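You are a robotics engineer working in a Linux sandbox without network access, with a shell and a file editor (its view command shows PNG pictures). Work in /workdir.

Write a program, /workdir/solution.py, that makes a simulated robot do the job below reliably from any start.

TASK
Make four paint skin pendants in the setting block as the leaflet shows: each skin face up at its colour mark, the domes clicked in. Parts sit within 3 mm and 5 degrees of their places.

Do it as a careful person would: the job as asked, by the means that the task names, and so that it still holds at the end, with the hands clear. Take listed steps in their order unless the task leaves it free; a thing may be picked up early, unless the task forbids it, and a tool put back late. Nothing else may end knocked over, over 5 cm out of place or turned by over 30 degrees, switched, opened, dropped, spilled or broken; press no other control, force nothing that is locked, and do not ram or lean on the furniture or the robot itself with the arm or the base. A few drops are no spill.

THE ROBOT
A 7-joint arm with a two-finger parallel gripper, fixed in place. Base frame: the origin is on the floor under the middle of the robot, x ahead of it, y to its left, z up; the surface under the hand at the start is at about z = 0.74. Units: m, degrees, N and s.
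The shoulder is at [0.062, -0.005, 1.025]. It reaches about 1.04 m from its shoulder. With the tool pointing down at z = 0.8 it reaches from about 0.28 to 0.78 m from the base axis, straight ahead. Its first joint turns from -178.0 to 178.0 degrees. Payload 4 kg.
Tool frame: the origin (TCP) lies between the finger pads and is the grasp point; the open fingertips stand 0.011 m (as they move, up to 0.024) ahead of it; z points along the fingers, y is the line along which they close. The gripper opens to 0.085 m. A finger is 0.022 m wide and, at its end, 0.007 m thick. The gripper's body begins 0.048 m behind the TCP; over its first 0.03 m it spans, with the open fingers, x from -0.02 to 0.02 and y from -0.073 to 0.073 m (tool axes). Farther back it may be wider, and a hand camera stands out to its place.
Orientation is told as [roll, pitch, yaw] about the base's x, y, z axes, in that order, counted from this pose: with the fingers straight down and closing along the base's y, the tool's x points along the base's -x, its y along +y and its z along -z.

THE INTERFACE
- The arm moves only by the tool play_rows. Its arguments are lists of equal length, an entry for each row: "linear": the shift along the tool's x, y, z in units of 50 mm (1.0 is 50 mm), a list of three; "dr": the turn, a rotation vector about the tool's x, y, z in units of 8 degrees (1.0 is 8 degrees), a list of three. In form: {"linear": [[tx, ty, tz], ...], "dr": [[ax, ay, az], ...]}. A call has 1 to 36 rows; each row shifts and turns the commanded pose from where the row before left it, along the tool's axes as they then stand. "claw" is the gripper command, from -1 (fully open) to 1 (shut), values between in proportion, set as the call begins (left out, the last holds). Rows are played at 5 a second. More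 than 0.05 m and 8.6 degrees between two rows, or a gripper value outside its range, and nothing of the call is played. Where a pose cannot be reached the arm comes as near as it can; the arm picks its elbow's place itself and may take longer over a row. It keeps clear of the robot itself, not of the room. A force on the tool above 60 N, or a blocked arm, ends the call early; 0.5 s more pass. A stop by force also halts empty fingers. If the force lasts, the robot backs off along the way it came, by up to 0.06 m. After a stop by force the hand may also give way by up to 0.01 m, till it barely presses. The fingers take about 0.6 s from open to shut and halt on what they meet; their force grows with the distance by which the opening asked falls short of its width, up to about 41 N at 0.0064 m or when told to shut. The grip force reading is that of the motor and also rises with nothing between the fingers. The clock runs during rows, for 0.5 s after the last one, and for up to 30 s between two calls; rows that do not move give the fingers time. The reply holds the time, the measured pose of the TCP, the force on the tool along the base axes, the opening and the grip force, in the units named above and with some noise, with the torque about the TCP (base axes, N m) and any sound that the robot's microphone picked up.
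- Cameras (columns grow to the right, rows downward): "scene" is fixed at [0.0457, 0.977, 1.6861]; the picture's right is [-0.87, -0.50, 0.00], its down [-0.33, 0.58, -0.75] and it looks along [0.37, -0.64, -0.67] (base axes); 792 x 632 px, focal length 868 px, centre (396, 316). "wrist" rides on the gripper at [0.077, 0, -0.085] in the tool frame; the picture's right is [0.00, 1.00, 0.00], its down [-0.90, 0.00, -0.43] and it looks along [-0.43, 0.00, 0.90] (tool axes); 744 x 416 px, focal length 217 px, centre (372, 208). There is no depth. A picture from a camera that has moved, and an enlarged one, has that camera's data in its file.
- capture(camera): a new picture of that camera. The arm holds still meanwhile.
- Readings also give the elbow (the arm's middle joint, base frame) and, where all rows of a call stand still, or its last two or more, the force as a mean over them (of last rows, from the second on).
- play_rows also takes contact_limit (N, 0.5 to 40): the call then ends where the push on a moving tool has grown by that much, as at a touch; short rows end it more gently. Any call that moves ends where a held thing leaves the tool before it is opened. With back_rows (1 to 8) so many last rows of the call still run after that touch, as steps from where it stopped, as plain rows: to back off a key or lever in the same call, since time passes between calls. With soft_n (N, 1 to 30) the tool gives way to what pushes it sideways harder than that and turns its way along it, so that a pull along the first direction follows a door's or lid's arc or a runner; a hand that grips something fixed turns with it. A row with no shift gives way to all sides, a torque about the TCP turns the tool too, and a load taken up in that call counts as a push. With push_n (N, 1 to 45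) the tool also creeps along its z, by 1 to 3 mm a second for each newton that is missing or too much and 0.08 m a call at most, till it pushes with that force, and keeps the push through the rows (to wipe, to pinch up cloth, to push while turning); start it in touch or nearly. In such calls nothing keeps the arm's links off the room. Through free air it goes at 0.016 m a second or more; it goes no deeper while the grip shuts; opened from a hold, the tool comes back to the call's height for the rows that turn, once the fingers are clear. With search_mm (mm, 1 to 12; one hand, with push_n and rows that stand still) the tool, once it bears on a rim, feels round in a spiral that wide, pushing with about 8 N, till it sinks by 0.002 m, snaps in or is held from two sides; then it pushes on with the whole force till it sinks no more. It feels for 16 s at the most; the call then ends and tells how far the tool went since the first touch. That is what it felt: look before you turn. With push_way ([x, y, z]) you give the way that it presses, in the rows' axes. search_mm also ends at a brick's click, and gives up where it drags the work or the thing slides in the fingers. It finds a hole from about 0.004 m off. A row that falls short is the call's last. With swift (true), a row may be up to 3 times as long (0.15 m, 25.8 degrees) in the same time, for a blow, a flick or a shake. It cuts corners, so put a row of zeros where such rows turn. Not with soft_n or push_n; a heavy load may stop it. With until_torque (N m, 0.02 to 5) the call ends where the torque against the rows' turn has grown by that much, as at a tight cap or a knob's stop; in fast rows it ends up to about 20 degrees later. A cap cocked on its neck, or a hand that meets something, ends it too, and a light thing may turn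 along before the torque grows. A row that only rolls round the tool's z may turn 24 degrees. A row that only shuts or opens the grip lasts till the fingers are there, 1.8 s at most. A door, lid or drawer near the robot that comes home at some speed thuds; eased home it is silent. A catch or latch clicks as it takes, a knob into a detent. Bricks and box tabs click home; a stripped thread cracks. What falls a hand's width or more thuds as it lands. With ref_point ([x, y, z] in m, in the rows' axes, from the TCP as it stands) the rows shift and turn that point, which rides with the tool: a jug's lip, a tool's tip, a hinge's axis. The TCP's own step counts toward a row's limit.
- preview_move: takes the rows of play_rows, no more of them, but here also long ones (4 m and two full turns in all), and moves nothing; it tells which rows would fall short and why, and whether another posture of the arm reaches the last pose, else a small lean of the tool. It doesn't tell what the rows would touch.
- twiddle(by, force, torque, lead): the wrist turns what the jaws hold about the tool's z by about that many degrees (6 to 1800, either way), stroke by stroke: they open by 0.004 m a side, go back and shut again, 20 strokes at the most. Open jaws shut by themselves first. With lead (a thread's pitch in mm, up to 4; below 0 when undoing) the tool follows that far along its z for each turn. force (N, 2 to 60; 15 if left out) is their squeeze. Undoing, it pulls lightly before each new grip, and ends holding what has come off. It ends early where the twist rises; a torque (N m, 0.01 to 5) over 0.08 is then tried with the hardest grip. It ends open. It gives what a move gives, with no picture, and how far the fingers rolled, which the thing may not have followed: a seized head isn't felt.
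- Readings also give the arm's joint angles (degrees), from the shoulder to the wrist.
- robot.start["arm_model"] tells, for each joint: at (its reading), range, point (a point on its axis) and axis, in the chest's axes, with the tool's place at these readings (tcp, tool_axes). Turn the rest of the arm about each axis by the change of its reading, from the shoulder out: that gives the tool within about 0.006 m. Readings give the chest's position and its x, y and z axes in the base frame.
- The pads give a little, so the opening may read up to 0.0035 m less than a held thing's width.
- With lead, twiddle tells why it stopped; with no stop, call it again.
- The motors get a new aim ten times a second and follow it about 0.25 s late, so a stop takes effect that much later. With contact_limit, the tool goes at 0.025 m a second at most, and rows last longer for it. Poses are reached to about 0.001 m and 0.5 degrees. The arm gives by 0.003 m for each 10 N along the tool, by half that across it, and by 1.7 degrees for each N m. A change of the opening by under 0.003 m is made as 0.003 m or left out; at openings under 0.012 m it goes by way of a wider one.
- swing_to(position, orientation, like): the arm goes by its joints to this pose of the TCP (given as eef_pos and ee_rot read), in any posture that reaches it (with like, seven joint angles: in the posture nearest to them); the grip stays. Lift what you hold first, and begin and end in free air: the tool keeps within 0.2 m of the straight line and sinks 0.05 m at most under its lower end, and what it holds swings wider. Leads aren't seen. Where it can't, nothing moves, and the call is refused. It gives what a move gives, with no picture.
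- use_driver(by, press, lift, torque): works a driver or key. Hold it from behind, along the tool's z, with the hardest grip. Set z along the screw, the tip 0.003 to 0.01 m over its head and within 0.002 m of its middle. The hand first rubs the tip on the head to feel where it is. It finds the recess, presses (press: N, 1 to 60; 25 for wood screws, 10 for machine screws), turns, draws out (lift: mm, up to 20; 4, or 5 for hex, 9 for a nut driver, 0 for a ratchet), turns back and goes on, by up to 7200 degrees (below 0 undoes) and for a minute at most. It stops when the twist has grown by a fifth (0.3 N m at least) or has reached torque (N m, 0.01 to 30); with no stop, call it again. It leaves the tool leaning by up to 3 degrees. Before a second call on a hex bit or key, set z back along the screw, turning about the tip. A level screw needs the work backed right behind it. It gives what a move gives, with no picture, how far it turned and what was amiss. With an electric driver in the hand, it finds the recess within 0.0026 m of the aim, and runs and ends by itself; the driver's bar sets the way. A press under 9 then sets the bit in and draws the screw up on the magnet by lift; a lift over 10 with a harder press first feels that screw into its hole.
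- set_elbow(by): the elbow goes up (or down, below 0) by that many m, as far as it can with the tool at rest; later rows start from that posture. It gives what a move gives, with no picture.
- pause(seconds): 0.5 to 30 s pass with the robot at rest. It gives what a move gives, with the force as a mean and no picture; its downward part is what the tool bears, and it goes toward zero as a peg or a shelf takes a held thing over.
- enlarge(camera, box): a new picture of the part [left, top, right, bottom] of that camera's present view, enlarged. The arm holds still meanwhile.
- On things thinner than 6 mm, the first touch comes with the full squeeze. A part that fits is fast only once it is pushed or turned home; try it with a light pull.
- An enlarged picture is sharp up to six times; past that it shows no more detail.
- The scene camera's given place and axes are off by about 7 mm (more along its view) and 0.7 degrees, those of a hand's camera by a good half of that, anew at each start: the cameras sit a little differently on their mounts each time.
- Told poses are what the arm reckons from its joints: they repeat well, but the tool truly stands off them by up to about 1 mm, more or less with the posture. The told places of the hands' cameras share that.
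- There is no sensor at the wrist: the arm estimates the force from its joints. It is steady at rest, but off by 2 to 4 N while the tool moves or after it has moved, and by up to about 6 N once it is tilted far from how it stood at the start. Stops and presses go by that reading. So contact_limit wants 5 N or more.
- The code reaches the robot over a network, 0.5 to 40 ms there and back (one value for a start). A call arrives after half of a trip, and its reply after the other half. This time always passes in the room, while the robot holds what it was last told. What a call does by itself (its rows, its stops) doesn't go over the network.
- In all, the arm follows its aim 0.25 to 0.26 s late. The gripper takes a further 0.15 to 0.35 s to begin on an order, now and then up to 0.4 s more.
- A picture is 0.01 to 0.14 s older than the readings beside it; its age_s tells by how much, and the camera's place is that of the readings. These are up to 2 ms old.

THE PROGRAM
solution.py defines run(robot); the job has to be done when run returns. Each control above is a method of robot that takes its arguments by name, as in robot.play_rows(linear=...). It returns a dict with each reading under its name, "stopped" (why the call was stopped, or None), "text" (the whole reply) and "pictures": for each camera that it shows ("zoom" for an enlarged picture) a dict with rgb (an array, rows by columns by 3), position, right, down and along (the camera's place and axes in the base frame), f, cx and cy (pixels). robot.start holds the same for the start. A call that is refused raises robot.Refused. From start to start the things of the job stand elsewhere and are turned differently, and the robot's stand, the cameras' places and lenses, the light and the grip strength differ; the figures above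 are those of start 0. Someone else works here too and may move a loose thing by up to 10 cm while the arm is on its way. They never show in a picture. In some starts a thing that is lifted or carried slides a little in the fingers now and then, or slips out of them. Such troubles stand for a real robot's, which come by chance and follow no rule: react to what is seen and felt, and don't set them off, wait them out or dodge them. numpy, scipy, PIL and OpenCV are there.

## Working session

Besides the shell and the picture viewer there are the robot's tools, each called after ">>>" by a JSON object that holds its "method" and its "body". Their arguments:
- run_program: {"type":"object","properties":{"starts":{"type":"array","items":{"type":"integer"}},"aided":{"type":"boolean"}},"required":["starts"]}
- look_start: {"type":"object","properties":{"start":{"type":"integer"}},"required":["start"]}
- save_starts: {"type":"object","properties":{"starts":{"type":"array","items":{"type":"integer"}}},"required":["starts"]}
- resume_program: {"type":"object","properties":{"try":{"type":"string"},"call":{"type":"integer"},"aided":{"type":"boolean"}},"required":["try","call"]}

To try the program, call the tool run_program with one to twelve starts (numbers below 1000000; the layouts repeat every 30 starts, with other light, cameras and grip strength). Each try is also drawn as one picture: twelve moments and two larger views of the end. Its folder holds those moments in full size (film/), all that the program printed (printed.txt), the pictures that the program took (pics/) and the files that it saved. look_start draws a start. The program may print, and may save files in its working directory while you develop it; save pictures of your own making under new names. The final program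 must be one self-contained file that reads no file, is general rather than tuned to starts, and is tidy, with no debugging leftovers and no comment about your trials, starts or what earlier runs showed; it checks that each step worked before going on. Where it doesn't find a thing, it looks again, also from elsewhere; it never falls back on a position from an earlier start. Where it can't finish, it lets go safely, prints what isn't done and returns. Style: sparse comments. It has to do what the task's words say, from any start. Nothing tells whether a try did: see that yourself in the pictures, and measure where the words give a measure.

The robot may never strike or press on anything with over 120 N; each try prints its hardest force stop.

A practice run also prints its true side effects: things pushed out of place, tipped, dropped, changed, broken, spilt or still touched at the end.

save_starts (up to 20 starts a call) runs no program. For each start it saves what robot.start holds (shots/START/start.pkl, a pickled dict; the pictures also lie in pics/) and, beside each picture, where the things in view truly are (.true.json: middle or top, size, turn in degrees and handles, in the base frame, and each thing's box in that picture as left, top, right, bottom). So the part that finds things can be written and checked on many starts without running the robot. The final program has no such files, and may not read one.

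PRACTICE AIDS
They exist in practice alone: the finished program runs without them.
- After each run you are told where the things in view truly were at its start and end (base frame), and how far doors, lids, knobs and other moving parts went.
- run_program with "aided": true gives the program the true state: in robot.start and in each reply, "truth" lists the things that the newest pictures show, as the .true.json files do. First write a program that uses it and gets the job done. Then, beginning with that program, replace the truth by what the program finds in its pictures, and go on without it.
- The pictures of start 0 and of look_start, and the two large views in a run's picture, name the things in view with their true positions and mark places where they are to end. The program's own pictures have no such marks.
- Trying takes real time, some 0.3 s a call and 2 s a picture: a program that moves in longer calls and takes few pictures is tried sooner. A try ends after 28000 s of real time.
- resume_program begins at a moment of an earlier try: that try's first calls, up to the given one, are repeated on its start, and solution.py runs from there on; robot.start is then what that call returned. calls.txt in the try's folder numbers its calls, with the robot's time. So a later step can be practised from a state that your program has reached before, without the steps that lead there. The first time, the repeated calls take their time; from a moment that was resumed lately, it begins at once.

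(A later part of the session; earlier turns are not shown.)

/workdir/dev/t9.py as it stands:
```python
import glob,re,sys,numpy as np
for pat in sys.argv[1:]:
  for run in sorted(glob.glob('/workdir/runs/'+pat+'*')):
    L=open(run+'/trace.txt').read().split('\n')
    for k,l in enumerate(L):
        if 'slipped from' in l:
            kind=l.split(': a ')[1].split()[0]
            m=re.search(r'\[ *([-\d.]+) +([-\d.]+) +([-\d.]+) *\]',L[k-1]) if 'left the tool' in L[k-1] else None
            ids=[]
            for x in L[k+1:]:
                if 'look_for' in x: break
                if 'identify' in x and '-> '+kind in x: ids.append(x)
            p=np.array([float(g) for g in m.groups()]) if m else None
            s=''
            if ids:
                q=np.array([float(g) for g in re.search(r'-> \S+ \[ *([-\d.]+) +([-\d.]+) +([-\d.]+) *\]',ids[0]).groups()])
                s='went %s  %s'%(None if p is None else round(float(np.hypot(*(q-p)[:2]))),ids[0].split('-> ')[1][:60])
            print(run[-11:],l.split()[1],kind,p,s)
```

>>> {"method": "run_program", "body": {"starts": [90,99,100,101,102,103,104,105,106,107,108,109], "aided": true}}

```text
start 90: the program ran to its end; ended at 899 s after 756 calls; force stops 0; side effects: none; picture: runs/028_start90/film.png
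truly, at the start (base frame, m): setting block middle [0.618, 0.243, 0.753], turned -179.0 degrees; pendant tray middle [0.531, 0.358, 0.752], turned -64.0 degrees; pink paint skin disc middle [0.626, 0.014, 0.76], turned -87.0 degrees; pendant tray middle [0.672, 0.351, 0.754], turned 156.0 degrees; blue paint skin disc middle [0.564, -0.051, 0.76], turned -87.0 degrees; pendant tray middle [0.658, 0.441, 0.754], turned -149.0 degrees; orange paint skin disc middle [0.629, -0.048, 0.76], turned -87.0 degrees; pendant tray middle [0.614, 0.533, 0.751], turned -108.0 degrees; green paint skin disc middle [0.561, 0.011, 0.76], turned -87.0 degrees; clear dome middle [0.567, -0.114, 0.755], turned -87.0 degrees; clear dome middle [0.593, -0.209, 0.753], turned 169.0 degrees; clear dome middle [0.632, -0.111, 0.755], turned -87.0 degrees; clear dome middle [0.682, -0.127, 0.753], turned 104.0 degrees; pendant tray board middle [0.608, 0.429, 0.744], turned -89.0 degrees; paint skin board middle [0.6, -0.078, 0.749], turned -87.0 degrees; pendant leaflet middle [0.877, 0.133, 0.873], turned -91.0 degrees
truly, at the end (base frame, m): setting block middle [0.618, 0.243, 0.753], turned -179.0 degrees; pendant tray middle [0.706, 0.234, 0.769], turned -179.0 degrees; pendant tray middle [0.648, 0.231, 0.769], turned -179.0 degrees; pendant tray middle [0.59, 0.23, 0.769], turned -179.0 degrees; pendant tray middle [0.532, 0.228, 0.769], turned -179.0 degrees; green paint skin disc middle [0.533, 0.232, 0.768], turned 1.0 degrees; clear dome middle [0.648, 0.236, 0.776], turned 19.0 degrees; clear dome middle [0.532, 0.233, 0.776], turned 148.0 degrees; clear dome middle [0.706, 0.238, 0.776], turned 11.0 degrees; clear dome middle [0.59, 0.234, 0.776], turned 123.0 degrees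; pendant tray board middle [0.608, 0.429, 0.744], turned -89.0 degrees; paint skin board middle [0.6, -0.078, 0.749], turned -87.0 degrees; pendant leaflet middle [0.877, 0.133, 0.873], turned -91.0 degrees
899 end, 756 calls, real 527 s

start 99: the program ran to its end; ended at 894 s after 737 calls; force stops 0; side effects: none; picture: runs/028_start99/film.png
truly, at the start (base frame, m): setting block middle [0.511, 0.219, 0.753], turned 25.0 degrees; pendant tray middle [0.528, 0.431, 0.754], turned -90.0 degrees; pink paint skin disc middle [0.595, 0.063, 0.76], turned -89.0 degrees; pendant tray middle [0.478, 0.604, 0.75], turned 45.0 degrees; blue paint skin disc middle [0.531, -0.001, 0.76], turned -89.0 degrees; pendant tray middle [0.586, 0.51, 0.754], turned 108.0 degrees; orange paint skin disc middle [0.596, 0.001, 0.76], turned -89.0 degrees; pendant tray middle [0.572, 0.601, 0.753], turned 132.0 degrees; green paint skin disc middle [0.53, 0.061, 0.76], turned -89.0 degrees; clear dome middle [0.507, -0.073, 0.755], turned 65.0 degrees; clear dome middle [0.515, -0.137, 0.755], turned 22.0 degrees; clear dome middle [0.581, -0.064, 0.755], turned 120.0 degrees; clear dome middle [0.616, -0.126, 0.755], turned -108.0 degrees
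truly, at the end (base frame, m): setting block middle [0.512, 0.219, 0.753], turned 25.0 degrees; pendant tray middle [0.428, 0.194, 0.769], turned 26.0 degrees; pendant tray middle [0.533, 0.244, 0.769], turned 26.0 degrees; pendant tray middle [0.481, 0.219, 0.769], turned 25.0 degrees; pendant tray middle [0.586, 0.268, 0.769], turned 26.0 degrees; green paint skin disc middle [0.587, 0.264, 0.768], turned 19.0 degrees; clear dome middle [0.43, 0.19, 0.776], turned -173.0 degrees; clear dome middle [0.588, 0.264, 0.776], turned -1.0 degrees; clear dome middle [0.483, 0.215, 0.776], turned -118.0 degrees; clear dome middle [0.535, 0.24, 0.776], turned -158.0 degrees; paint skin board middle [0.567, -0.028, 0.749], turned -89.0 degrees; pendant leaflet middle [0.797, 0.246, 0.873], turned -81.0 degrees; pendant tray board middle [0.553, 0.502, 0.744], turned -89.0 degrees
793 Pendant 4, dome: a dome slipped from the fingers.
894 end, 737 calls, real 513 s

start 100: the program ran to its end; ended at 846 s after 718 calls; force stops 0; side effects: none; picture: runs/028_start100/film.png
truly, at the start (base frame, m): setting block middle [0.608, 0.147, 0.753], turned 173.0 degrees; pendant tray middle [0.56, 0.322, 0.754], turned -62.0 degrees; pink paint skin disc middle [0.633, -0.035, 0.76], turned -87.0 degrees; pendant tray middle [0.606, 0.477, 0.754], turned 167.0 degrees; blue paint skin disc middle [0.572, -0.1, 0.76], turned -87.0 degrees; pendant tray middle [0.674, 0.494, 0.754], turned 39.0 degrees; orange paint skin disc middle [0.636, -0.097, 0.76], turned -87.0 degrees; pendant tray middle [0.566, 0.38, 0.754], turned 89.0 degrees; green paint skin disc middle [0.569, -0.038, 0.76], turned -87.0 degrees; clear dome middle [0.532, -0.18,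 0.753], turned 177.0 degrees; clear dome middle [0.536, -0.249, 0.753], turned -80.0 degrees; clear dome middle [0.661, -0.156, 0.755], turned 30.0 degrees; clear dome middle [0.656, -0.224, 0.755], turned -71.0 degrees; paint skin board middle [0.608, -0.126, 0.749], turned -87.0 degrees
truly, at the end (base frame, m): setting block middle [0.608, 0.147, 0.753], turned 173.0 degrees; pendant tray middle [0.694, 0.123, 0.769], turned 172.0 degrees; pendant tray middle [0.579, 0.138, 0.769], turned 172.0 degrees; pendant tray middle [0.52, 0.145, 0.769], turned 172.0 degrees; pendant tray middle [0.636, 0.131, 0.769], turned 172.0 degrees; green paint skin disc middle [0.521, 0.149, 0.768], turned 3.0 degrees; clear dome middle [0.637, 0.135, 0.776], turned -99.0 degrees; clear dome middle [0.52, 0.149, 0.776], turned 18.0 degrees; clear dome middle [0.694, 0.128, 0.776], turned 129.0 degrees; clear dome middle [0.579, 0.142, 0.776], turned 34.0 degrees; paint skin board middle [0.608, -0.126, 0.749], turned -87.0 degrees; pendant tray board middle [0.625, 0.403, 0.744], turned -94.0 degrees; pendant leaflet middle [0.871, 0.131, 0.873], turned -90.0 degrees
401 Pendant 4, tray: a tray is no longer where it was.
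663 Pendant 1, click: the dome did not click.
846 end, 718 calls, real 501 s

start 101: the program ran to its end; ended at 1241 s after 988 calls; force stops 0; side effects: none; picture: runs/028_start101/film.png
truly, at the start (base frame, m): setting block middle [0.414, -0.428, 0.753], turned -39.0 degrees; pendant tray middle [0.505, -0.246, 0.753], turned 173.0 degrees; pink paint skin disc middle [0.314, -0.587, 0.76], turned -135.0 degrees; pendant tray middle [0.695, -0.222, 0.754], turned -176.0 degrees; blue paint skin disc middle [0.224, -0.585, 0.76], turned -135.0 degrees; pendant tray middle [0.583, -0.381, 0.751], turned 38.0 degrees; orange paint skin disc middle [0.27, -0.631, 0.76], turned -135.0 degrees; pendant tray middle [0.642, -0.164, 0.754], turned 1.0 degrees; green paint skin disc middle [0.268, -0.541, 0.76], turned -135.0 degrees; clear dome middle [0.179, -0.629, 0.755], turned -135.0 degrees; clear dome middle [0.148, -0.665, 0.755], turned 26.0 degrees; clear dome middle [0.225, -0.675, 0.755], turned -135.0 degrees; clear dome middle [0.16, -0.728, 0.755], turned 155.0 degrees; paint skin board middle [0.229, -0.629, 0.749], turned -135.0 degrees
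truly, at the end (base frame, m): setting block middle [0.414, -0.428, 0.753], turned -39.0 degrees; pendant tray middle [0.401, -0.4, 0.769], turned -39.0 degrees; pendant tray middle [0.49, -0.474, 0.769], turned -39.0 degrees; pendant tray middle [0.354, -0.364, 0.769], turned -39.0 degrees; pendant tray middle [0.445, -0.437, 0.769], turned -39.0 degrees; clear dome middle [0.352, -0.367, 0.776], turned 178.0 degrees; clear dome middle [0.442, -0.441, 0.776], turned -21.0 degrees; clear dome middle [0.398, -0.403, 0.776], turned 84.0 degrees; clear dome middle [0.487, -0.478, 0.776], turned 60.0 degrees; pendant tray board middle [0.604, -0.255, 0.744], turned -135.0 degrees; paint skin board middle [0.229, -0.629, 0.749], turned -135.0 degrees; pendant leaflet middle [0.596, -0.678, 0.873], turned -135.0 degrees
213 Pendant 1, tray: a tray slipped from the fingers.
431 Pendant 3, tray: a tray slipped from the fingers.
459 Pendant 3, tray: a tray slipped from the fingers.
581 Pendant 4, tray: a tray slipped from the fingers.
975 Pendant 2, dome: a dome slipped from the fingers.
1180 Pendant 4, click: the dome did not click.
1241 end, 988 calls, real 658 s

start 102: the program ran to its end; ended at 979 s after 830 calls; force stops 0; side effects: none; picture: runs/028_start102/film.png
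truly, at the start (base frame, m): setting block middle [0.618, 0.153, 0.753], turned -128.0 degrees; pendant tray middle [0.604, 0.396, 0.754], turned 30.0 degrees; pink paint skin disc middle [0.688, -0.039, 0.76], turned -93.0 degrees; pendant tray middle [0.586, 0.47, 0.754], turned 91.0 degrees; blue paint skin disc middle [0.62, -0.098, 0.76], turned -93.0 degrees; pendant tray middle [0.721, 0.333, 0.754], turned 150.0 degrees; orange paint skin disc middle [0.685, -0.101, 0.76], turned -93.0 degrees; pendant tray middle [0.707, 0.47, 0.754], turned 179.0 degrees; green paint skin disc middle [0.624, -0.036, 0.76], turned -93.0 degrees; clear dome middle [0.575, -0.128, 0.753], turned 167.0 degrees; clear dome middle [0.614, -0.222, 0.755], turned -93.0 degrees; clear dome middle [0.733, -0.114, 0.753], turned -84.0 degrees; clear dome middle [0.721, -0.234, 0.755], turned 57.0 degrees; pendant tray board middle [0.659, 0.398, 0.744], turned -89.0 degrees
truly, at the end (base frame, m): setting block middle [0.618, 0.153, 0.753], turned -128.0 degrees; pendant tray middle [0.646, 0.169, 0.769], turned -129.0 degrees; pendant tray middle [0.61, 0.123, 0.769], turned -128.0 degrees; pendant tray middle [0.682, 0.214, 0.769], turned -128.0 degrees; pendant tray middle [0.575, 0.077, 0.769], turned -128.0 degrees; clear dome middle [0.678, 0.217, 0.776], turned 144.0 degrees; clear dome middle [0.607, 0.126, 0.776], turned -108.0 degrees; clear dome middle [0.643, 0.172, 0.776], turned -145.0 degrees; clear dome middle [0.572, 0.08, 0.776], turned -176.0 degrees; paint skin board middle [0.654, -0.127, 0.749], turned -93.0 degrees; pendant tray board middle [0.659, 0.398, 0.744], turned -89.0 degrees; pendant leaflet middle [0.923, 0.184, 0.873], turned -103.0 degrees
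204 Pendant 1, tray: a tray slipped from the fingers.
286 Pendant 2, tray: a tray slipped from the fingers.
310 Pendant 2, tray: a tray slipped from the fingers.
390 Pendant 3, tray: a tray slipped from the fingers.
423 Pendant 3, tray: a tray slipped from the fingers.
803 Pendant 2, dome: a dome slipped from the fingers.
979 end, 830 calls, real 549 s

start 103: the program ran to its end; ended at 806 s after 686 calls; force stops 0; side effects: none; picture: runs/028_start103/film.png
truly, at the start (base frame, m): setting block middle [0.514, 0.227, 0.753], turned -176.0 degrees; pendant tray middle [0.482, 0.411, 0.751], turned 55.0 degrees; pink paint skin disc middle [0.587, 0.007, 0.76], turned -90.0 degrees; pendant tray middle [0.597, 0.532, 0.754], turned -172.0 degrees; blue paint skin disc middle [0.522, -0.055, 0.76], turned -90.0 degrees; pendant tray middle [0.622, 0.455, 0.754], turned -151.0 degrees; orange paint skin disc middle [0.587, -0.055, 0.76], turned -90.0 degrees; pendant tray middle [0.501, 0.489, 0.754], turned -162.0 degrees; green paint skin disc middle [0.522, 0.007, 0.76], turned -90.0 degrees; clear dome middle [0.515, -0.134, 0.755], turned 43.0 degrees; clear dome middle [0.508, -0.2, 0.755], turned -64.0 degrees; clear dome middle [0.587, -0.118, 0.755], turned -90.0 degrees; clear dome middle [0.591, -0.212, 0.754], turned 68.0 degrees; paint skin board middle [0.557, -0.083, 0.749], turned -90.0 degrees; pair of blue shorts middle [0.833, -0.233, 0.773], its own corners (two of the hem, then the upper outer ends) [[0.879, -0.244, 0.741], [0.87, -0.114, 0.741], [0.766, -0.115, 0.746], [0.74, -0.263, 0.742]], the middle of its top edge [0.813, -0.158, 0.741], 18% lying open
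truly, at the end (base frame, m): setting block middle [0.514, 0.227, 0.753], turned -176.0 degrees; pendant tray middle [0.603, 0.222, 0.769], turned -176.0 degrees; pendant tray middle [0.429, 0.208, 0.769], turned -175.0 degrees; pendant tray middle [0.545, 0.217, 0.769], turned -176.0 degrees; pendant tray middle [0.487, 0.213, 0.769], turned -176.0 degrees; clear dome middle [0.545, 0.222, 0.776], turned 152.0 degrees; clear dome middle [0.487, 0.217, 0.776], turned 53.0 degrees; clear dome middle [0.602, 0.226, 0.776], turned 19.0 degrees; clear dome middle [0.429, 0.212, 0.776], turned -170.0 degrees; pendant tray board middle [0.564, 0.439, 0.744], turned -88.0 degrees; pendant leaflet middle [0.777, 0.184, 0.873], turned -90.0 degrees; paint skin board middle [0.557, -0.083, 0.749], turned -90.0 degrees
806 end, 686 calls, real 471 s

start 104: the program ran to its end; ended at 899 s after 754 calls; force stops 0; side effects: none; picture: runs/028_start104/film.png
truly, at the start (base frame, m): setting block middle [0.657, 0.194, 0.753], turned 66.0 degrees; pendant tray middle [0.535, 0.397, 0.754], turned 154.0 degrees; pink paint skin disc middle [0.637, 0.007, 0.76], turned -90.0 degrees; pendant tray middle [0.631, 0.55, 0.753], turned 163.0 degrees; blue paint skin disc middle [0.572, -0.055, 0.76], turned -90.0 degrees; pendant tray middle [0.656, 0.414, 0.754], turned -174.0 degrees; orange paint skin disc middle [0.637, -0.055, 0.76], turned -90.0 degrees; pendant tray middle [0.682, 0.476, 0.752], turned 177.0 degrees; green paint skin disc middle [0.572, 0.007, 0.76], turned -90.0 degrees; clear dome middle [0.572, -0.118, 0.755], turned -90.0 degrees; clear dome middle [0.558, -0.176, 0.755], turned 180.0 degrees; clear dome middle [0.686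, -0.154, 0.753], turned -11.0 degrees; clear dome middle [0.637, -0.179, 0.755], turned -90.0 degrees; pendant tray board middle [0.603, 0.453, 0.744], turned -94.0 degrees
truly, at the end (base frame, m): setting block middle [0.657, 0.194, 0.753], turned 66.0 degrees; pendant tray middle [0.611, 0.12, 0.769], turned 66.0 degrees; pendant tray middle [0.659, 0.226, 0.769], turned 66.0 degrees; pendant tray middle [0.635, 0.173, 0.769], turned 66.0 degrees; pendant tray middle [0.683, 0.279, 0.769], turned 66.0 degrees; clear dome middle [0.615, 0.119, 0.776], turned -100.0 degrees; clear dome middle [0.687, 0.278, 0.776], turned 178.0 degrees; clear dome middle [0.639, 0.171, 0.776], turned -52.0 degrees; clear dome middle [0.663, 0.225, 0.776], turned -100.0 degrees; paint skin board middle [0.607, -0.083, 0.749], turned -90.0 degrees; pendant leaflet middle [0.901, 0.166, 0.873], turned -84.0 degrees; pendant tray board middle [0.603, 0.453, 0.744], turned -94.0 degrees
899 end, 754 calls, real 507 s

start 105: the program ran to its end; ended at 806 s after 700 calls; force stops 0; side effects: none; picture: runs/028_start105/film.png
truly, at the start (base frame, m): setting block middle [0.51, 0.2, 0.753], turned -80.0 degrees; pendant tray middle [0.551, 0.412, 0.754], turned -124.0 degrees; pink paint skin disc middle [0.585, 0.017, 0.76], turned -91.0 degrees; pendant tray middle [0.535, 0.492, 0.754], turned -173.0 degrees; blue paint skin disc middle [0.519, -0.044, 0.76], turned -91.0 degrees; pendant tray middle [0.638, 0.411, 0.75], turned -164.0 degrees; orange paint skin disc middle [0.584, -0.045, 0.76], turned -91.0 degrees; pendant tray middle [0.61, 0.508, 0.754], turned -115.0 degrees; green paint skin disc middle [0.52, 0.018, 0.76], turned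 -91.0 degrees; clear dome middle [0.498, -0.114, 0.755], turned -84.0 degrees; clear dome middle [0.485, -0.167, 0.755], turned -15.0 degrees; clear dome middle [0.609, -0.107, 0.755], turned 72.0 degrees; clear dome middle [0.608, -0.204, 0.753], turned -116.0 degrees; pendant tray board middle [0.552, 0.461, 0.744], turned -86.0 degrees
truly, at the end (base frame, m): setting block middle [0.51, 0.2, 0.753], turned -80.0 degrees; pendant tray middle [0.508, 0.288, 0.769], turned -81.0 degrees; pendant tray middle [0.529, 0.174, 0.769], turned -80.0 degrees; pendant tray middle [0.518, 0.232, 0.769], turned -80.0 degrees; pendant tray middle [0.539, 0.117, 0.769], turned -80.0 degrees; clear dome middle [0.504, 0.288, 0.776], turned -59.0 degrees; clear dome middle [0.525, 0.173, 0.776], turned 18.0 degrees; clear dome middle [0.514, 0.231, 0.776], turned 89.0 degrees; clear dome middle [0.535, 0.116, 0.776], turned -27.0 degrees; paint skin board middle [0.554, -0.072, 0.749], turned -91.0 degrees; pendant tray board middle [0.552, 0.461, 0.744], turned -86.0 degrees; pendant leaflet middle [0.838, 0.203, 0.873], turned -79.0 degrees
405 Pendant 4, tray: the tray does not go in.
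806 end, 700 calls, real 475 s

start 106: the program ran to its end; ended at 847 s after 730 calls; force stops 0; side effects: none; picture: runs/028_start106/film.png
truly, at the start (base frame, m): setting block middle [0.562, 0.254, 0.753], turned -44.0 degrees; pendant tray middle [0.688, 0.506, 0.751], turned 50.0 degrees; pink paint skin disc middle [0.621, 0.051, 0.76], turned -86.0 degrees; pendant tray middle [0.583, 0.428, 0.754], turned 133.0 degrees; blue paint skin disc middle [0.56, -0.015, 0.76], turned -86.0 degrees; pendant tray middle [0.658, 0.431, 0.754], turned -87.0 degrees; orange paint skin disc middle [0.625, -0.011, 0.76], turned -86.0 degrees; pendant tray middle [0.656, 0.58, 0.754], turned -62.0 degrees; green paint skin disc middle [0.556, 0.047, 0.76], turned -86.0 degrees; clear dome middle [0.533, -0.09, 0.755], turned 62.0 degrees; clear dome middle [0.569, -0.139, 0.755], turned -86.0 degrees; clear dome middle [0.579, -0.057, 0.755], turned -177.0 degrees; clear dome middle [0.671, -0.166, 0.753], turned 152.0 degrees; paint skin board middle [0.597, -0.041, 0.749], turned -86.0 degrees; pair of blue shorts middle [0.883, -0.183, 0.773], its own corners (two of the hem, then the upper outer ends) [[0.929, -0.194, 0.741], [0.92, -0.064, 0.741], [0.816, -0.065, 0.746], [0.79, -0.213, 0.742]], the middle of its top edge [0.863, -0.108, 0.741], 18% lying open
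truly, at the end (base frame, m): setting block middle [0.562, 0.254, 0.753], turned -43.0 degrees; pendant tray middle [0.593, 0.244, 0.769], turned -42.0 degrees; pendant tray middle [0.509, 0.323, 0.769], turned -44.0 degrees; pendant tray middle [0.551, 0.284, 0.769], turned -42.0 degrees; pendant tray middle [0.635, 0.204, 0.769], turned -43.0 degrees; clear dome middle [0.548, 0.281, 0.776], turned 116.0 degrees; clear dome middle [0.59, 0.24, 0.776], turned -25.0 degrees; clear dome middle [0.506, 0.32, 0.776], turned -122.0 degrees; clear dome middle [0.632, 0.201, 0.776], turned 161.0 degrees; paint skin board middle [0.597, -0.041, 0.749], turned -86.0 degrees; pendant tray board middle [0.607, 0.497, 0.744], turned -90.0 degrees; pendant leaflet middle [0.863, 0.193, 0.873], turned -82.0 degrees
326 Pendant 3, tray: a tray slipped from the fingers.
847 end, 730 calls, real 482 s

start 107: the program ran to its end; ended at 851 s after 724 calls; force stops 0; side effects: none; picture: runs/028_start107/film.png
truly, at the start (base frame, m): setting block middle [0.58, 0.166, 0.753], turned 147.0 degrees; pendant tray middle [0.595, 0.374, 0.754], turned -14.0 degrees; pink paint skin disc middle [0.637, 0.007, 0.76], turned -90.0 degrees; pendant tray middle [0.584, 0.537, 0.754], turned 122.0 degrees; blue paint skin disc middle [0.572, -0.055, 0.76], turned -90.0 degrees; pendant tray middle [0.626, 0.432, 0.754], turned 93.0 degrees; orange paint skin disc middle [0.637, -0.055, 0.76], turned -90.0 degrees; pendant tray middle [0.654, 0.497, 0.754], turned 116.0 degrees; green paint skin disc middle [0.572, 0.007, 0.76], turned -90.0 degrees; clear dome middle [0.617, -0.146, 0.755], turned -2.0 degrees; clear dome middle [0.544, -0.171, 0.755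], turned 44.0 degrees; clear dome middle [0.673, -0.105, 0.755], turned 121.0 degrees; clear dome middle [0.672, -0.213, 0.753], turned 22.0 degrees; paint skin board middle [0.607, -0.083, 0.749], turned -90.0 degrees; pair of blue shorts middle [0.883, -0.234, 0.773], its own corners (two of the hem, then the upper outer ends) [[0.929, -0.244, 0.741], [0.92, -0.115, 0.741], [0.816, -0.116, 0.746], [0.79, -0.264, 0.742]], the middle of its top edge [0.863, -0.158, 0.741], 18% lying open
truly, at the end (base frame, m): setting block middle [0.581, 0.166, 0.753], turned 147.0 degrees; pendant tray middle [0.648, 0.108, 0.769], turned 146.0 degrees; pendant tray middle [0.502, 0.204, 0.769], turned 146.0 degrees; pendant tray middle [0.599, 0.14, 0.769], turned 146.0 degrees; pendant tray middle [0.551, 0.172, 0.769], turned 146.0 degrees; clear dome middle [0.601, 0.144, 0.776], turned 85.0 degrees; clear dome middle [0.553, 0.176, 0.776], turned 124.0 degrees; clear dome middle [0.65, 0.112, 0.776], turned -175.0 degrees; clear dome middle [0.505, 0.208, 0.776], turned 64.0 degrees; paint skin board middle [0.607, -0.083, 0.749], turned -90.0 degrees; pendant tray board middle [0.606, 0.457, 0.744], turned -95.0 degrees; pendant leaflet middle [0.871, 0.224, 0.873], turned -86.0 degrees
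640 Pendant 2, dome: the fingers missed a dome.
851 end, 724 calls, real 491 s

start 108: the program ran to its end; ended at 793 s after 672 calls; force stops 0; side effects: none; picture: runs/028_start108/film.png
truly, at the start (base frame, m): setting block middle [0.644, 0.104, 0.753], turned -21.0 degrees; pendant tray middle [0.582, 0.324, 0.75], turned -149.0 degrees; pink paint skin disc middle [0.68, -0.043, 0.76], turned -89.0 degrees; pendant tray middle [0.615, 0.449, 0.754], turned -51.0 degrees; blue paint skin disc middle [0.617, -0.107, 0.76], turned -89.0 degrees; pendant tray middle [0.7, 0.388, 0.754], turned 117.0 degrees; orange paint skin disc middle [0.682, -0.105, 0.76], turned -89.0 degrees; pendant tray middle [0.728, 0.489, 0.754], turned 170.0 degrees; green paint skin disc middle [0.615, -0.045, 0.76], turned -89.0 degrees; clear dome middle [0.588, -0.171, 0.755], turned -64.0 degrees; clear dome middle [0.62, -0.231, 0.755], turned -89.0 degrees; clear dome middle [0.654, -0.162, 0.755], turned -140.0 degrees; clear dome middle [0.698, -0.22, 0.755], turned 165.0 degrees; pendant tray board middle [0.667, 0.414, 0.744], turned -101.0 degrees
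truly, at the end (base frame, m): setting block middle [0.644, 0.104, 0.753], turned -21.0 degrees; pendant tray middle [0.569, 0.148, 0.769], turned -21.0 degrees; pendant tray middle [0.677, 0.106, 0.769], turned -21.0 degrees; pendant tray middle [0.623, 0.127, 0.769], turned -21.0 degrees; pendant tray middle [0.731, 0.085, 0.769], turned -20.0 degrees; green paint skin disc middle [0.73, 0.08, 0.768], turned -10.0 degrees; clear dome middle [0.567, 0.144, 0.776], turned 20.0 degrees; clear dome middle [0.73, 0.081, 0.776], turned 3.0 degrees; clear dome middle [0.621, 0.123, 0.776], turned -56.0 degrees; clear dome middle [0.675, 0.102, 0.776], turned -111.0 degrees; paint skin board middle [0.652, -0.134, 0.749], turned -89.0 degrees; pendant leaflet middle [0.908, 0.226, 0.873], turned -86.0 degrees; pendant tray board middle [0.667, 0.414, 0.744], turned -101.0 degrees
792 end, 672 calls, real 464 s

start 109: the program ran to its end; ended at 914 s after 763 calls; force stops 0; side effects: none; picture: runs/028_start109/film.png
truly, at the start (base frame, m): setting block middle [0.604, 0.12, 0.753], turned -176.0 degrees; pendant tray middle [0.621, 0.439, 0.754], turned -90.0 degrees; pink paint skin disc middle [0.687, -0.043, 0.76], turned -90.0 degrees; pendant tray middle [0.709, 0.503, 0.751], turned 55.0 degrees; blue paint skin disc middle [0.622, -0.105, 0.76], turned -90.0 degrees; pendant tray middle [0.728, 0.364, 0.754], turned 3.0 degrees; orange paint skin disc middle [0.687, -0.105, 0.76], turned -90.0 degrees; pendant tray middle [0.587, 0.31, 0.753], turned -49.0 degrees; green paint skin disc middle [0.622, -0.043, 0.76], turned -90.0 degrees; clear dome middle [0.632, -0.162, 0.755], turned -36.0 degrees; clear dome middle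 [0.579, -0.251, 0.753], turned -92.0 degrees; clear dome middle [0.738, -0.19, 0.752], turned -49.0 degrees; clear dome middle [0.687, -0.229, 0.755], turned -90.0 degrees; pendant tray board middle [0.654, 0.394, 0.744], turned -84.0 degrees
truly, at the end (base frame, m): setting block middle [0.604, 0.12, 0.753], turned -176.0 degrees; pendant tray middle [0.577, 0.106, 0.769], turned -176.0 degrees; pendant tray middle [0.519, 0.101, 0.769], turned -176.0 degrees; pendant tray middle [0.635, 0.11, 0.769], turned -176.0 degrees; pendant tray middle [0.693, 0.114, 0.769], turned -175.0 degrees; green paint skin disc middle [0.52, 0.105, 0.768], turned 13.0 degrees; clear dome middle [0.693, 0.119, 0.776], turned 73.0 degrees; clear dome middle [0.519, 0.105, 0.776], turned 15.0 degrees; clear dome middle [0.635, 0.114, 0.776], turned 135.0 degrees; clear dome middle [0.577, 0.11, 0.776], turned -10.0 degrees; paint skin board middle [0.657, -0.133, 0.749], turned -90.0 degrees; pendant tray board middle [0.654, 0.394, 0.744], turned -84.0 degrees; pendant leaflet middle [0.899, 0.17, 0.873], turned -101.0 degrees
201 Pendant 1, tray: a tray is no longer where it was.
914 end, 763 calls, real 522 s
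```

```bash
cd /workdir/dev; python summ.py 028; python t9.py 028; wc -l src/*.py
```

```text
028_start100 picks 15 aside 2 ident 15 (0 none) min id 0.48 0.88 pick 0.00 0.08 bring 0.69 0.64 rev 0.67 0.75 loop 1.5 snaps 4 err 1.3 retouch ['#438x2'] askew 0 noblock 0
    moved {} leaflet clear 38 @569 fence err -3 mm 0 deg [' 12 spots, boards [[184.0, 146.0], [150.0, 258.0]]']
    J [ -66.   13.  -39.   29.  -24.  -10. -116.] [ 43.  72.  27. 125.  37.  85. 117.]
     #320 swung tray 0.53/0.78 d[ 1.   0.2 -0.6] t5
      401.4 #338 >>> Pendant 4, tray: a tray is no longer where it was.
      662.9 #558 >>> Pendant 1, click: the dome did not click.
028_start101 picks 27 aside 10 ident 27 (0 none) min id 0.50 0.72 pick 0.58 0.62 bring 0.67 0.88 rev 0.68 0.71 loop 2.0 snaps 4 err 1.6 retouch [] askew 0 noblock 0
    moved {} leaflet clear 77 @681 fence err -4 mm -1 deg [' 12 spots, boards [[186.0, 146.0], [250.0, 146.0]]']
    J [ -88.   14.  -51.   34.  -28.   -5. -109.] [ -1.  76.  31. 124.  33.  86. 146.]
     #298 swung tray 0.40/0.67 d[ 0.9 -0.1 -0.8] t4
     #528 swung skin 0.48/0.65 d[ 0.1 -0.  -0.2] t2
      212.8 #182 >>> Pendant 1, tray: a tray slipped from the fingers.
      315.6 #260 turn_over False tray-back [ 507.1 -242.5  745.3] tilt 27.2 sc 0.71 sh 0.74 ptr -97.8
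      430.6 #336 >>> Pendant 3, tray: a tray slipped from the fingers.
      459.1 #357 >>> Pendant 3, tray: a tray slipped from the fingers.
      580.7 #446 >>> Pendant 4, tray: a tray slipped from the fingers.
      975.3 #761 >>> Pendant 2, dome: a dome slipped from the fingers.
     1180.2 #925 >>> Pendant 4, click: the dome did not click.
028_start102 picks 20 aside 2 ident 21 (1 none) min id 0.50 0.85 pick 0.63 0.85 bring 0.74 0.92 rev 0.73 0.81 loop 1.3 snaps 4 err 2.3 retouch [] askew 0 noblock 0
    moved {} leaflet clear 42 @475 fence err 0 mm 1 deg [' 13 spots, boards [[188.0, 140.0], [254.0, 148.0]]']
    J [ -40.   13.  -32.   22.  -50.  -17. -133.] [ 51.  75.  53. 125.  42.  94. 134.]
      204.3 #182 >>> Pendant 1, tray: a tray slipped from the fingers.
      285.9 #247 >>> Pendant 2, tray: a tray slipped from the fingers.
      310.5 #268 >>> Pendant 2, tray: a tray slipped from the fingers.
      390.2 #333 >>> Pendant 3, tray: a tray slipped from the fingers.
      422.6 #357 >>> Pendant 3, tray: a tray slipped from the fingers.
      803.0 #671 >>> Pendant 2, dome: a dome slipped from the fingers.
028_start103 picks 14 aside 2 ident 14 (0 none) min id 0.49 0.83 pick 0.60 0.88 bring 0.75 0.55 rev 0.69 0.78 loop 0.9 snaps 4 err 1.3 retouch [] askew 0 noblock 0
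    moved {} leaflet clear 34 @220 fence err 1 mm -0 deg [' 12 spots, boards [[140.0, 188.0], [144.0, 250.0]]']
    J [ -74.    7.  -38.   24.  -16.   23. -114.] [ 49.  76.  38. 125.  62.  91.  54.]
028_start104 picks 16 aside 4 ident 18 (2 none) min id 0.50 0.89 pick 0.62 0.93 bring 0.73 0.89 rev 0.69 0.86 loop 0.7 snaps 4 err 2.4 retouch ['#461x2', '#530x2', '#688x2'] askew 0 noblock 0
    moved {} leaflet clear 21 @677 fence err -1 mm -0 deg [' 12 spots, boards [[190.0, 146.0], [144.0, 250.0]]']
    J [-20.  13. -36.  23. -12.  10. -85.] [ 70.  76.  31. 110.  34.  88. 125.]
028_start105 picks 14 aside 2 ident 14 (0 none) min id 0.48 0.86 pick 0.57 0.87 bring 0.65 0.85 rev 0.70 0.86 loop 0.8 snaps 4 err 1.6 retouch ['#344x6', '#442x2'] askew 0 noblock 0
    moved {} leaflet clear 66 @319 fence err -2 mm -0 deg [' 12 spots, boards [[146.0, 190.0], [256.0, 148.0]]']
    J [ -31.   13.  -23.   25.  -39.   26. -117.] [ 56.  74.  35. 122.  40.  93. 137.]
     #333 swung tray 0.58/0.80 d[-0.2  0.1  0.2] t2
      404.9 #342 >>> Pendant 4, tray: the tray does not go in.
028_start106 picks 16 aside 3 ident 15 (0 none) min id 0.44 0.86 pick 0.57 0.89 bring 0.71 0.87 rev 0.69 0.85 loop 6.9 snaps 4 err 1.5 retouch [] askew 0 noblock 0
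    moved {} leaflet clear 53 @372 fence err -1 mm 0 deg [' 12 spots, boards [[192.0, 148.0], [152.0, 264.0]]']
    J [ -38.   14.  -29.   25.  -22.    2. -138.] [ 51.  78.  41. 116.  27. 102. 115.]
      241.0 #207 straighten 
      325.7 #281 >>> Pendant 3, tray: a tray slipped from the fingers.
028_start107 picks 16 aside 3 ident 16 (0 none) min id 0.47 0.88 pick 0.57 0.81 bring 0.69 0.84 rev 0.65 0.77 loop 0.6 snaps 4 err 2.1 retouch ['#486x2'] askew 0 noblock 0
    moved {} leaflet clear 69 @172 fence err -3 mm -0 deg [' 12 spots, boards [[186.0, 146.0], [144.0, 250.0]]']
    J [ -33.   14.  -38.   24.  -21.   36. -132.] [ 44.  77.  35. 114.  36.  91. 134.]
     #475 swung skin 0.41/0.57 d[-0.2  0.1  1. ] t2
      640.4 #542 >>> Pendant 2, dome: the fingers missed a dome.
028_start108 picks 14 aside 2 ident 14 (0 none) min id 0.47 0.84 pick 0.56 0.86 bring 0.74 0.92 rev 0.70 0.79 loop 0.8 snaps 4 err 1.4 retouch [] askew 0 noblock 0
    moved {} leaflet clear 38 @308 fence err -3 mm 0 deg [' 12 spots, boards [[188.0, 144.0], [146.0, 256.0]]']
    J [ -25.   13.  -21.   24.  -45.   21. -122.] [ 51.  73.  31. 108.  16.  86.  62.]
028_start109 picks 17 aside 3 ident 16 (0 none) min id 0.52 0.86 pick 0.03 0.14 bring 0.73 0.88 rev 0.70 0.81 loop 11.1 snaps 4 err 1.6 retouch ['#218x2'] askew 0 noblock 0
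    moved {} leaflet clear 32 @433 fence err -1 mm 0 deg [' 12 spots, boards [[146.0, 190.0], [144.0, 252.0]]']
    J [ -56.   13.  -37.   23.  -49.   -1. -127.] [ 52.  79.  43. 118.  26. 105. 130.]
     #381 sunk tray 0.40/0.48 d[-1.8 -1.   5.2] t0
      201.4 #185 >>> Pendant 1, tray: a tray is no longer where it was.
      269.3 #243 straighten 
028_start90 picks 16 aside 4 ident 18 (2 none) min id 0.48 0.71 pick 0.57 0.77 bring 0.69 0.92 rev 0.71 0.79 loop 0.8 snaps 4 err 1.8 retouch [] askew 0 noblock 0
    moved {} leaflet clear 30 @623 fence err -2 mm 1 deg [' 14 spots, boards [[140.0, 192.0], [146.0, 252.0]]']
    J [ -36.   13.  -36.   25.  -25.   17. -137.] [ 53.  75.  34. 112.  24.  87.  66.]
     #191 sunk tray 0.37/0.42 d[-1.7 -0.4  4.5] t0
      192.4 #181 turn_over False tray-back [528.8 355.5 745.3] tilt 22.0 sc 0.70 sh 0.71 ptr 35.0
028_start99 picks 16 aside 3 ident 16 (0 none) min id 0.44 0.81 pick 0.48 0.86 bring 0.62 0.87 rev 0.64 0.76 loop 1.3 snaps 4 err 1.9 retouch ['#488x2'] askew 0 noblock 0
    moved {} leaflet clear 43 @220 fence err -2 mm -0 deg [' 12 spots, boards [[146.0, 188.0], [148.0, 254.0]]']
    J [ -12.   13.  -29.   20.  -36.   31. -119.] [ 60.  77.  38. 128.  22.  89. 101.]
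     #188 swung tray 0.41/0.55 d[ 0.4 -0.   0.4] t0
     #477 swung skin 0.38/0.55 d[-0.2  0.   1.1] t2
      792.8 #641 >>> Pendant 4, dome: a dome slipped from the fingers.
28_start101 #182 tray [ 579.1 -318.5  802.5] went 2  tray [ 580.8 -318.2  748.6] tilt 0.7 sc 0.77 sh 0.77 ptr 68.
28_start101 #336 tray [ 501.6 -362.6  802.8] went 53  tray [ 532.2 -319.7  747.6] tilt 28.9 sc 0.66 sh 0.77 ptr 71
28_start101 #357 tray [ 520.1 -331.1  811. ] went 9  tray [ 527.3 -325.1  745.1] tilt 20.3 sc 0.70 sh 0.81 ptr 65
28_start101 #446 tray [ 551.5 -390.   802.2] went 19  tray [ 561.5 -374.   743.4] tilt 13.3 sc 0.72 sh 0.77 ptr 7.
28_start101 #761 dome [ 211.1 -637.8  802.4] went 0  dome [ 211.4 -637.6  748.7] tilt 0.8 sc 0.75 sh 0.79 
28_start102 #182 tray [677.2 316.1 804.6] went 21  tray [690.7 332.  748.6] tilt 0.6 sc 0.79 sh 0.92 ptr -108.5
28_start102 #247 tray [602.6 334.8 802.1] went 18  tray [604.8 352.8 748.6] tilt 0.3 sc 0.80 sh 0.94 ptr 88.0
28_start102 #268 tray [605.  352.6 803.2] went 1  tray [604.1 351.7 748.7] tilt 0.5 sc 0.80 sh 0.94 ptr 91.2
28_start102 #333 tray [587.6 425.8 801.9] went 21  tray [587.9 446.5 749.2] tilt 22.3 sc 0.69 sh 0.89 ptr 162.5
28_start102 #357 tray [567.9 314.6 809.4] went 21  tray [579.  332.2 745.2] tilt 19.9 sc 0.71 sh 0.89 ptr 84.4
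28_start102 #671 dome [672.4 -22.7 802.3] went 53  dome [666.7 -75.7 748.8] tilt 0.8 sc 0.78 sh 0.92 
28_start106 #281 tray [622.3 369.3 814.6] went 39  tray [638.3 404.5 749.9] tilt 0.4 sc 0.74 sh 0.92 ptr 165.9
028_start99 #641 dome [547.8 -23.6 801.9] went 41  dome [536.5 -63.5 748.3] tilt 0.7 sc 0.70 sh 0.92 
  100 src/a_head.py
  143 src/b_arm.py
  113 src/c_view.py
  115 src/d_models.py
  199 src/e_parts.py
  113 src/f_table.py
   74 src/g_eyes.py
  233 src/h_bench.py
  239 src/i_hand.py
  266 src/j_job.py
 1595 total
```

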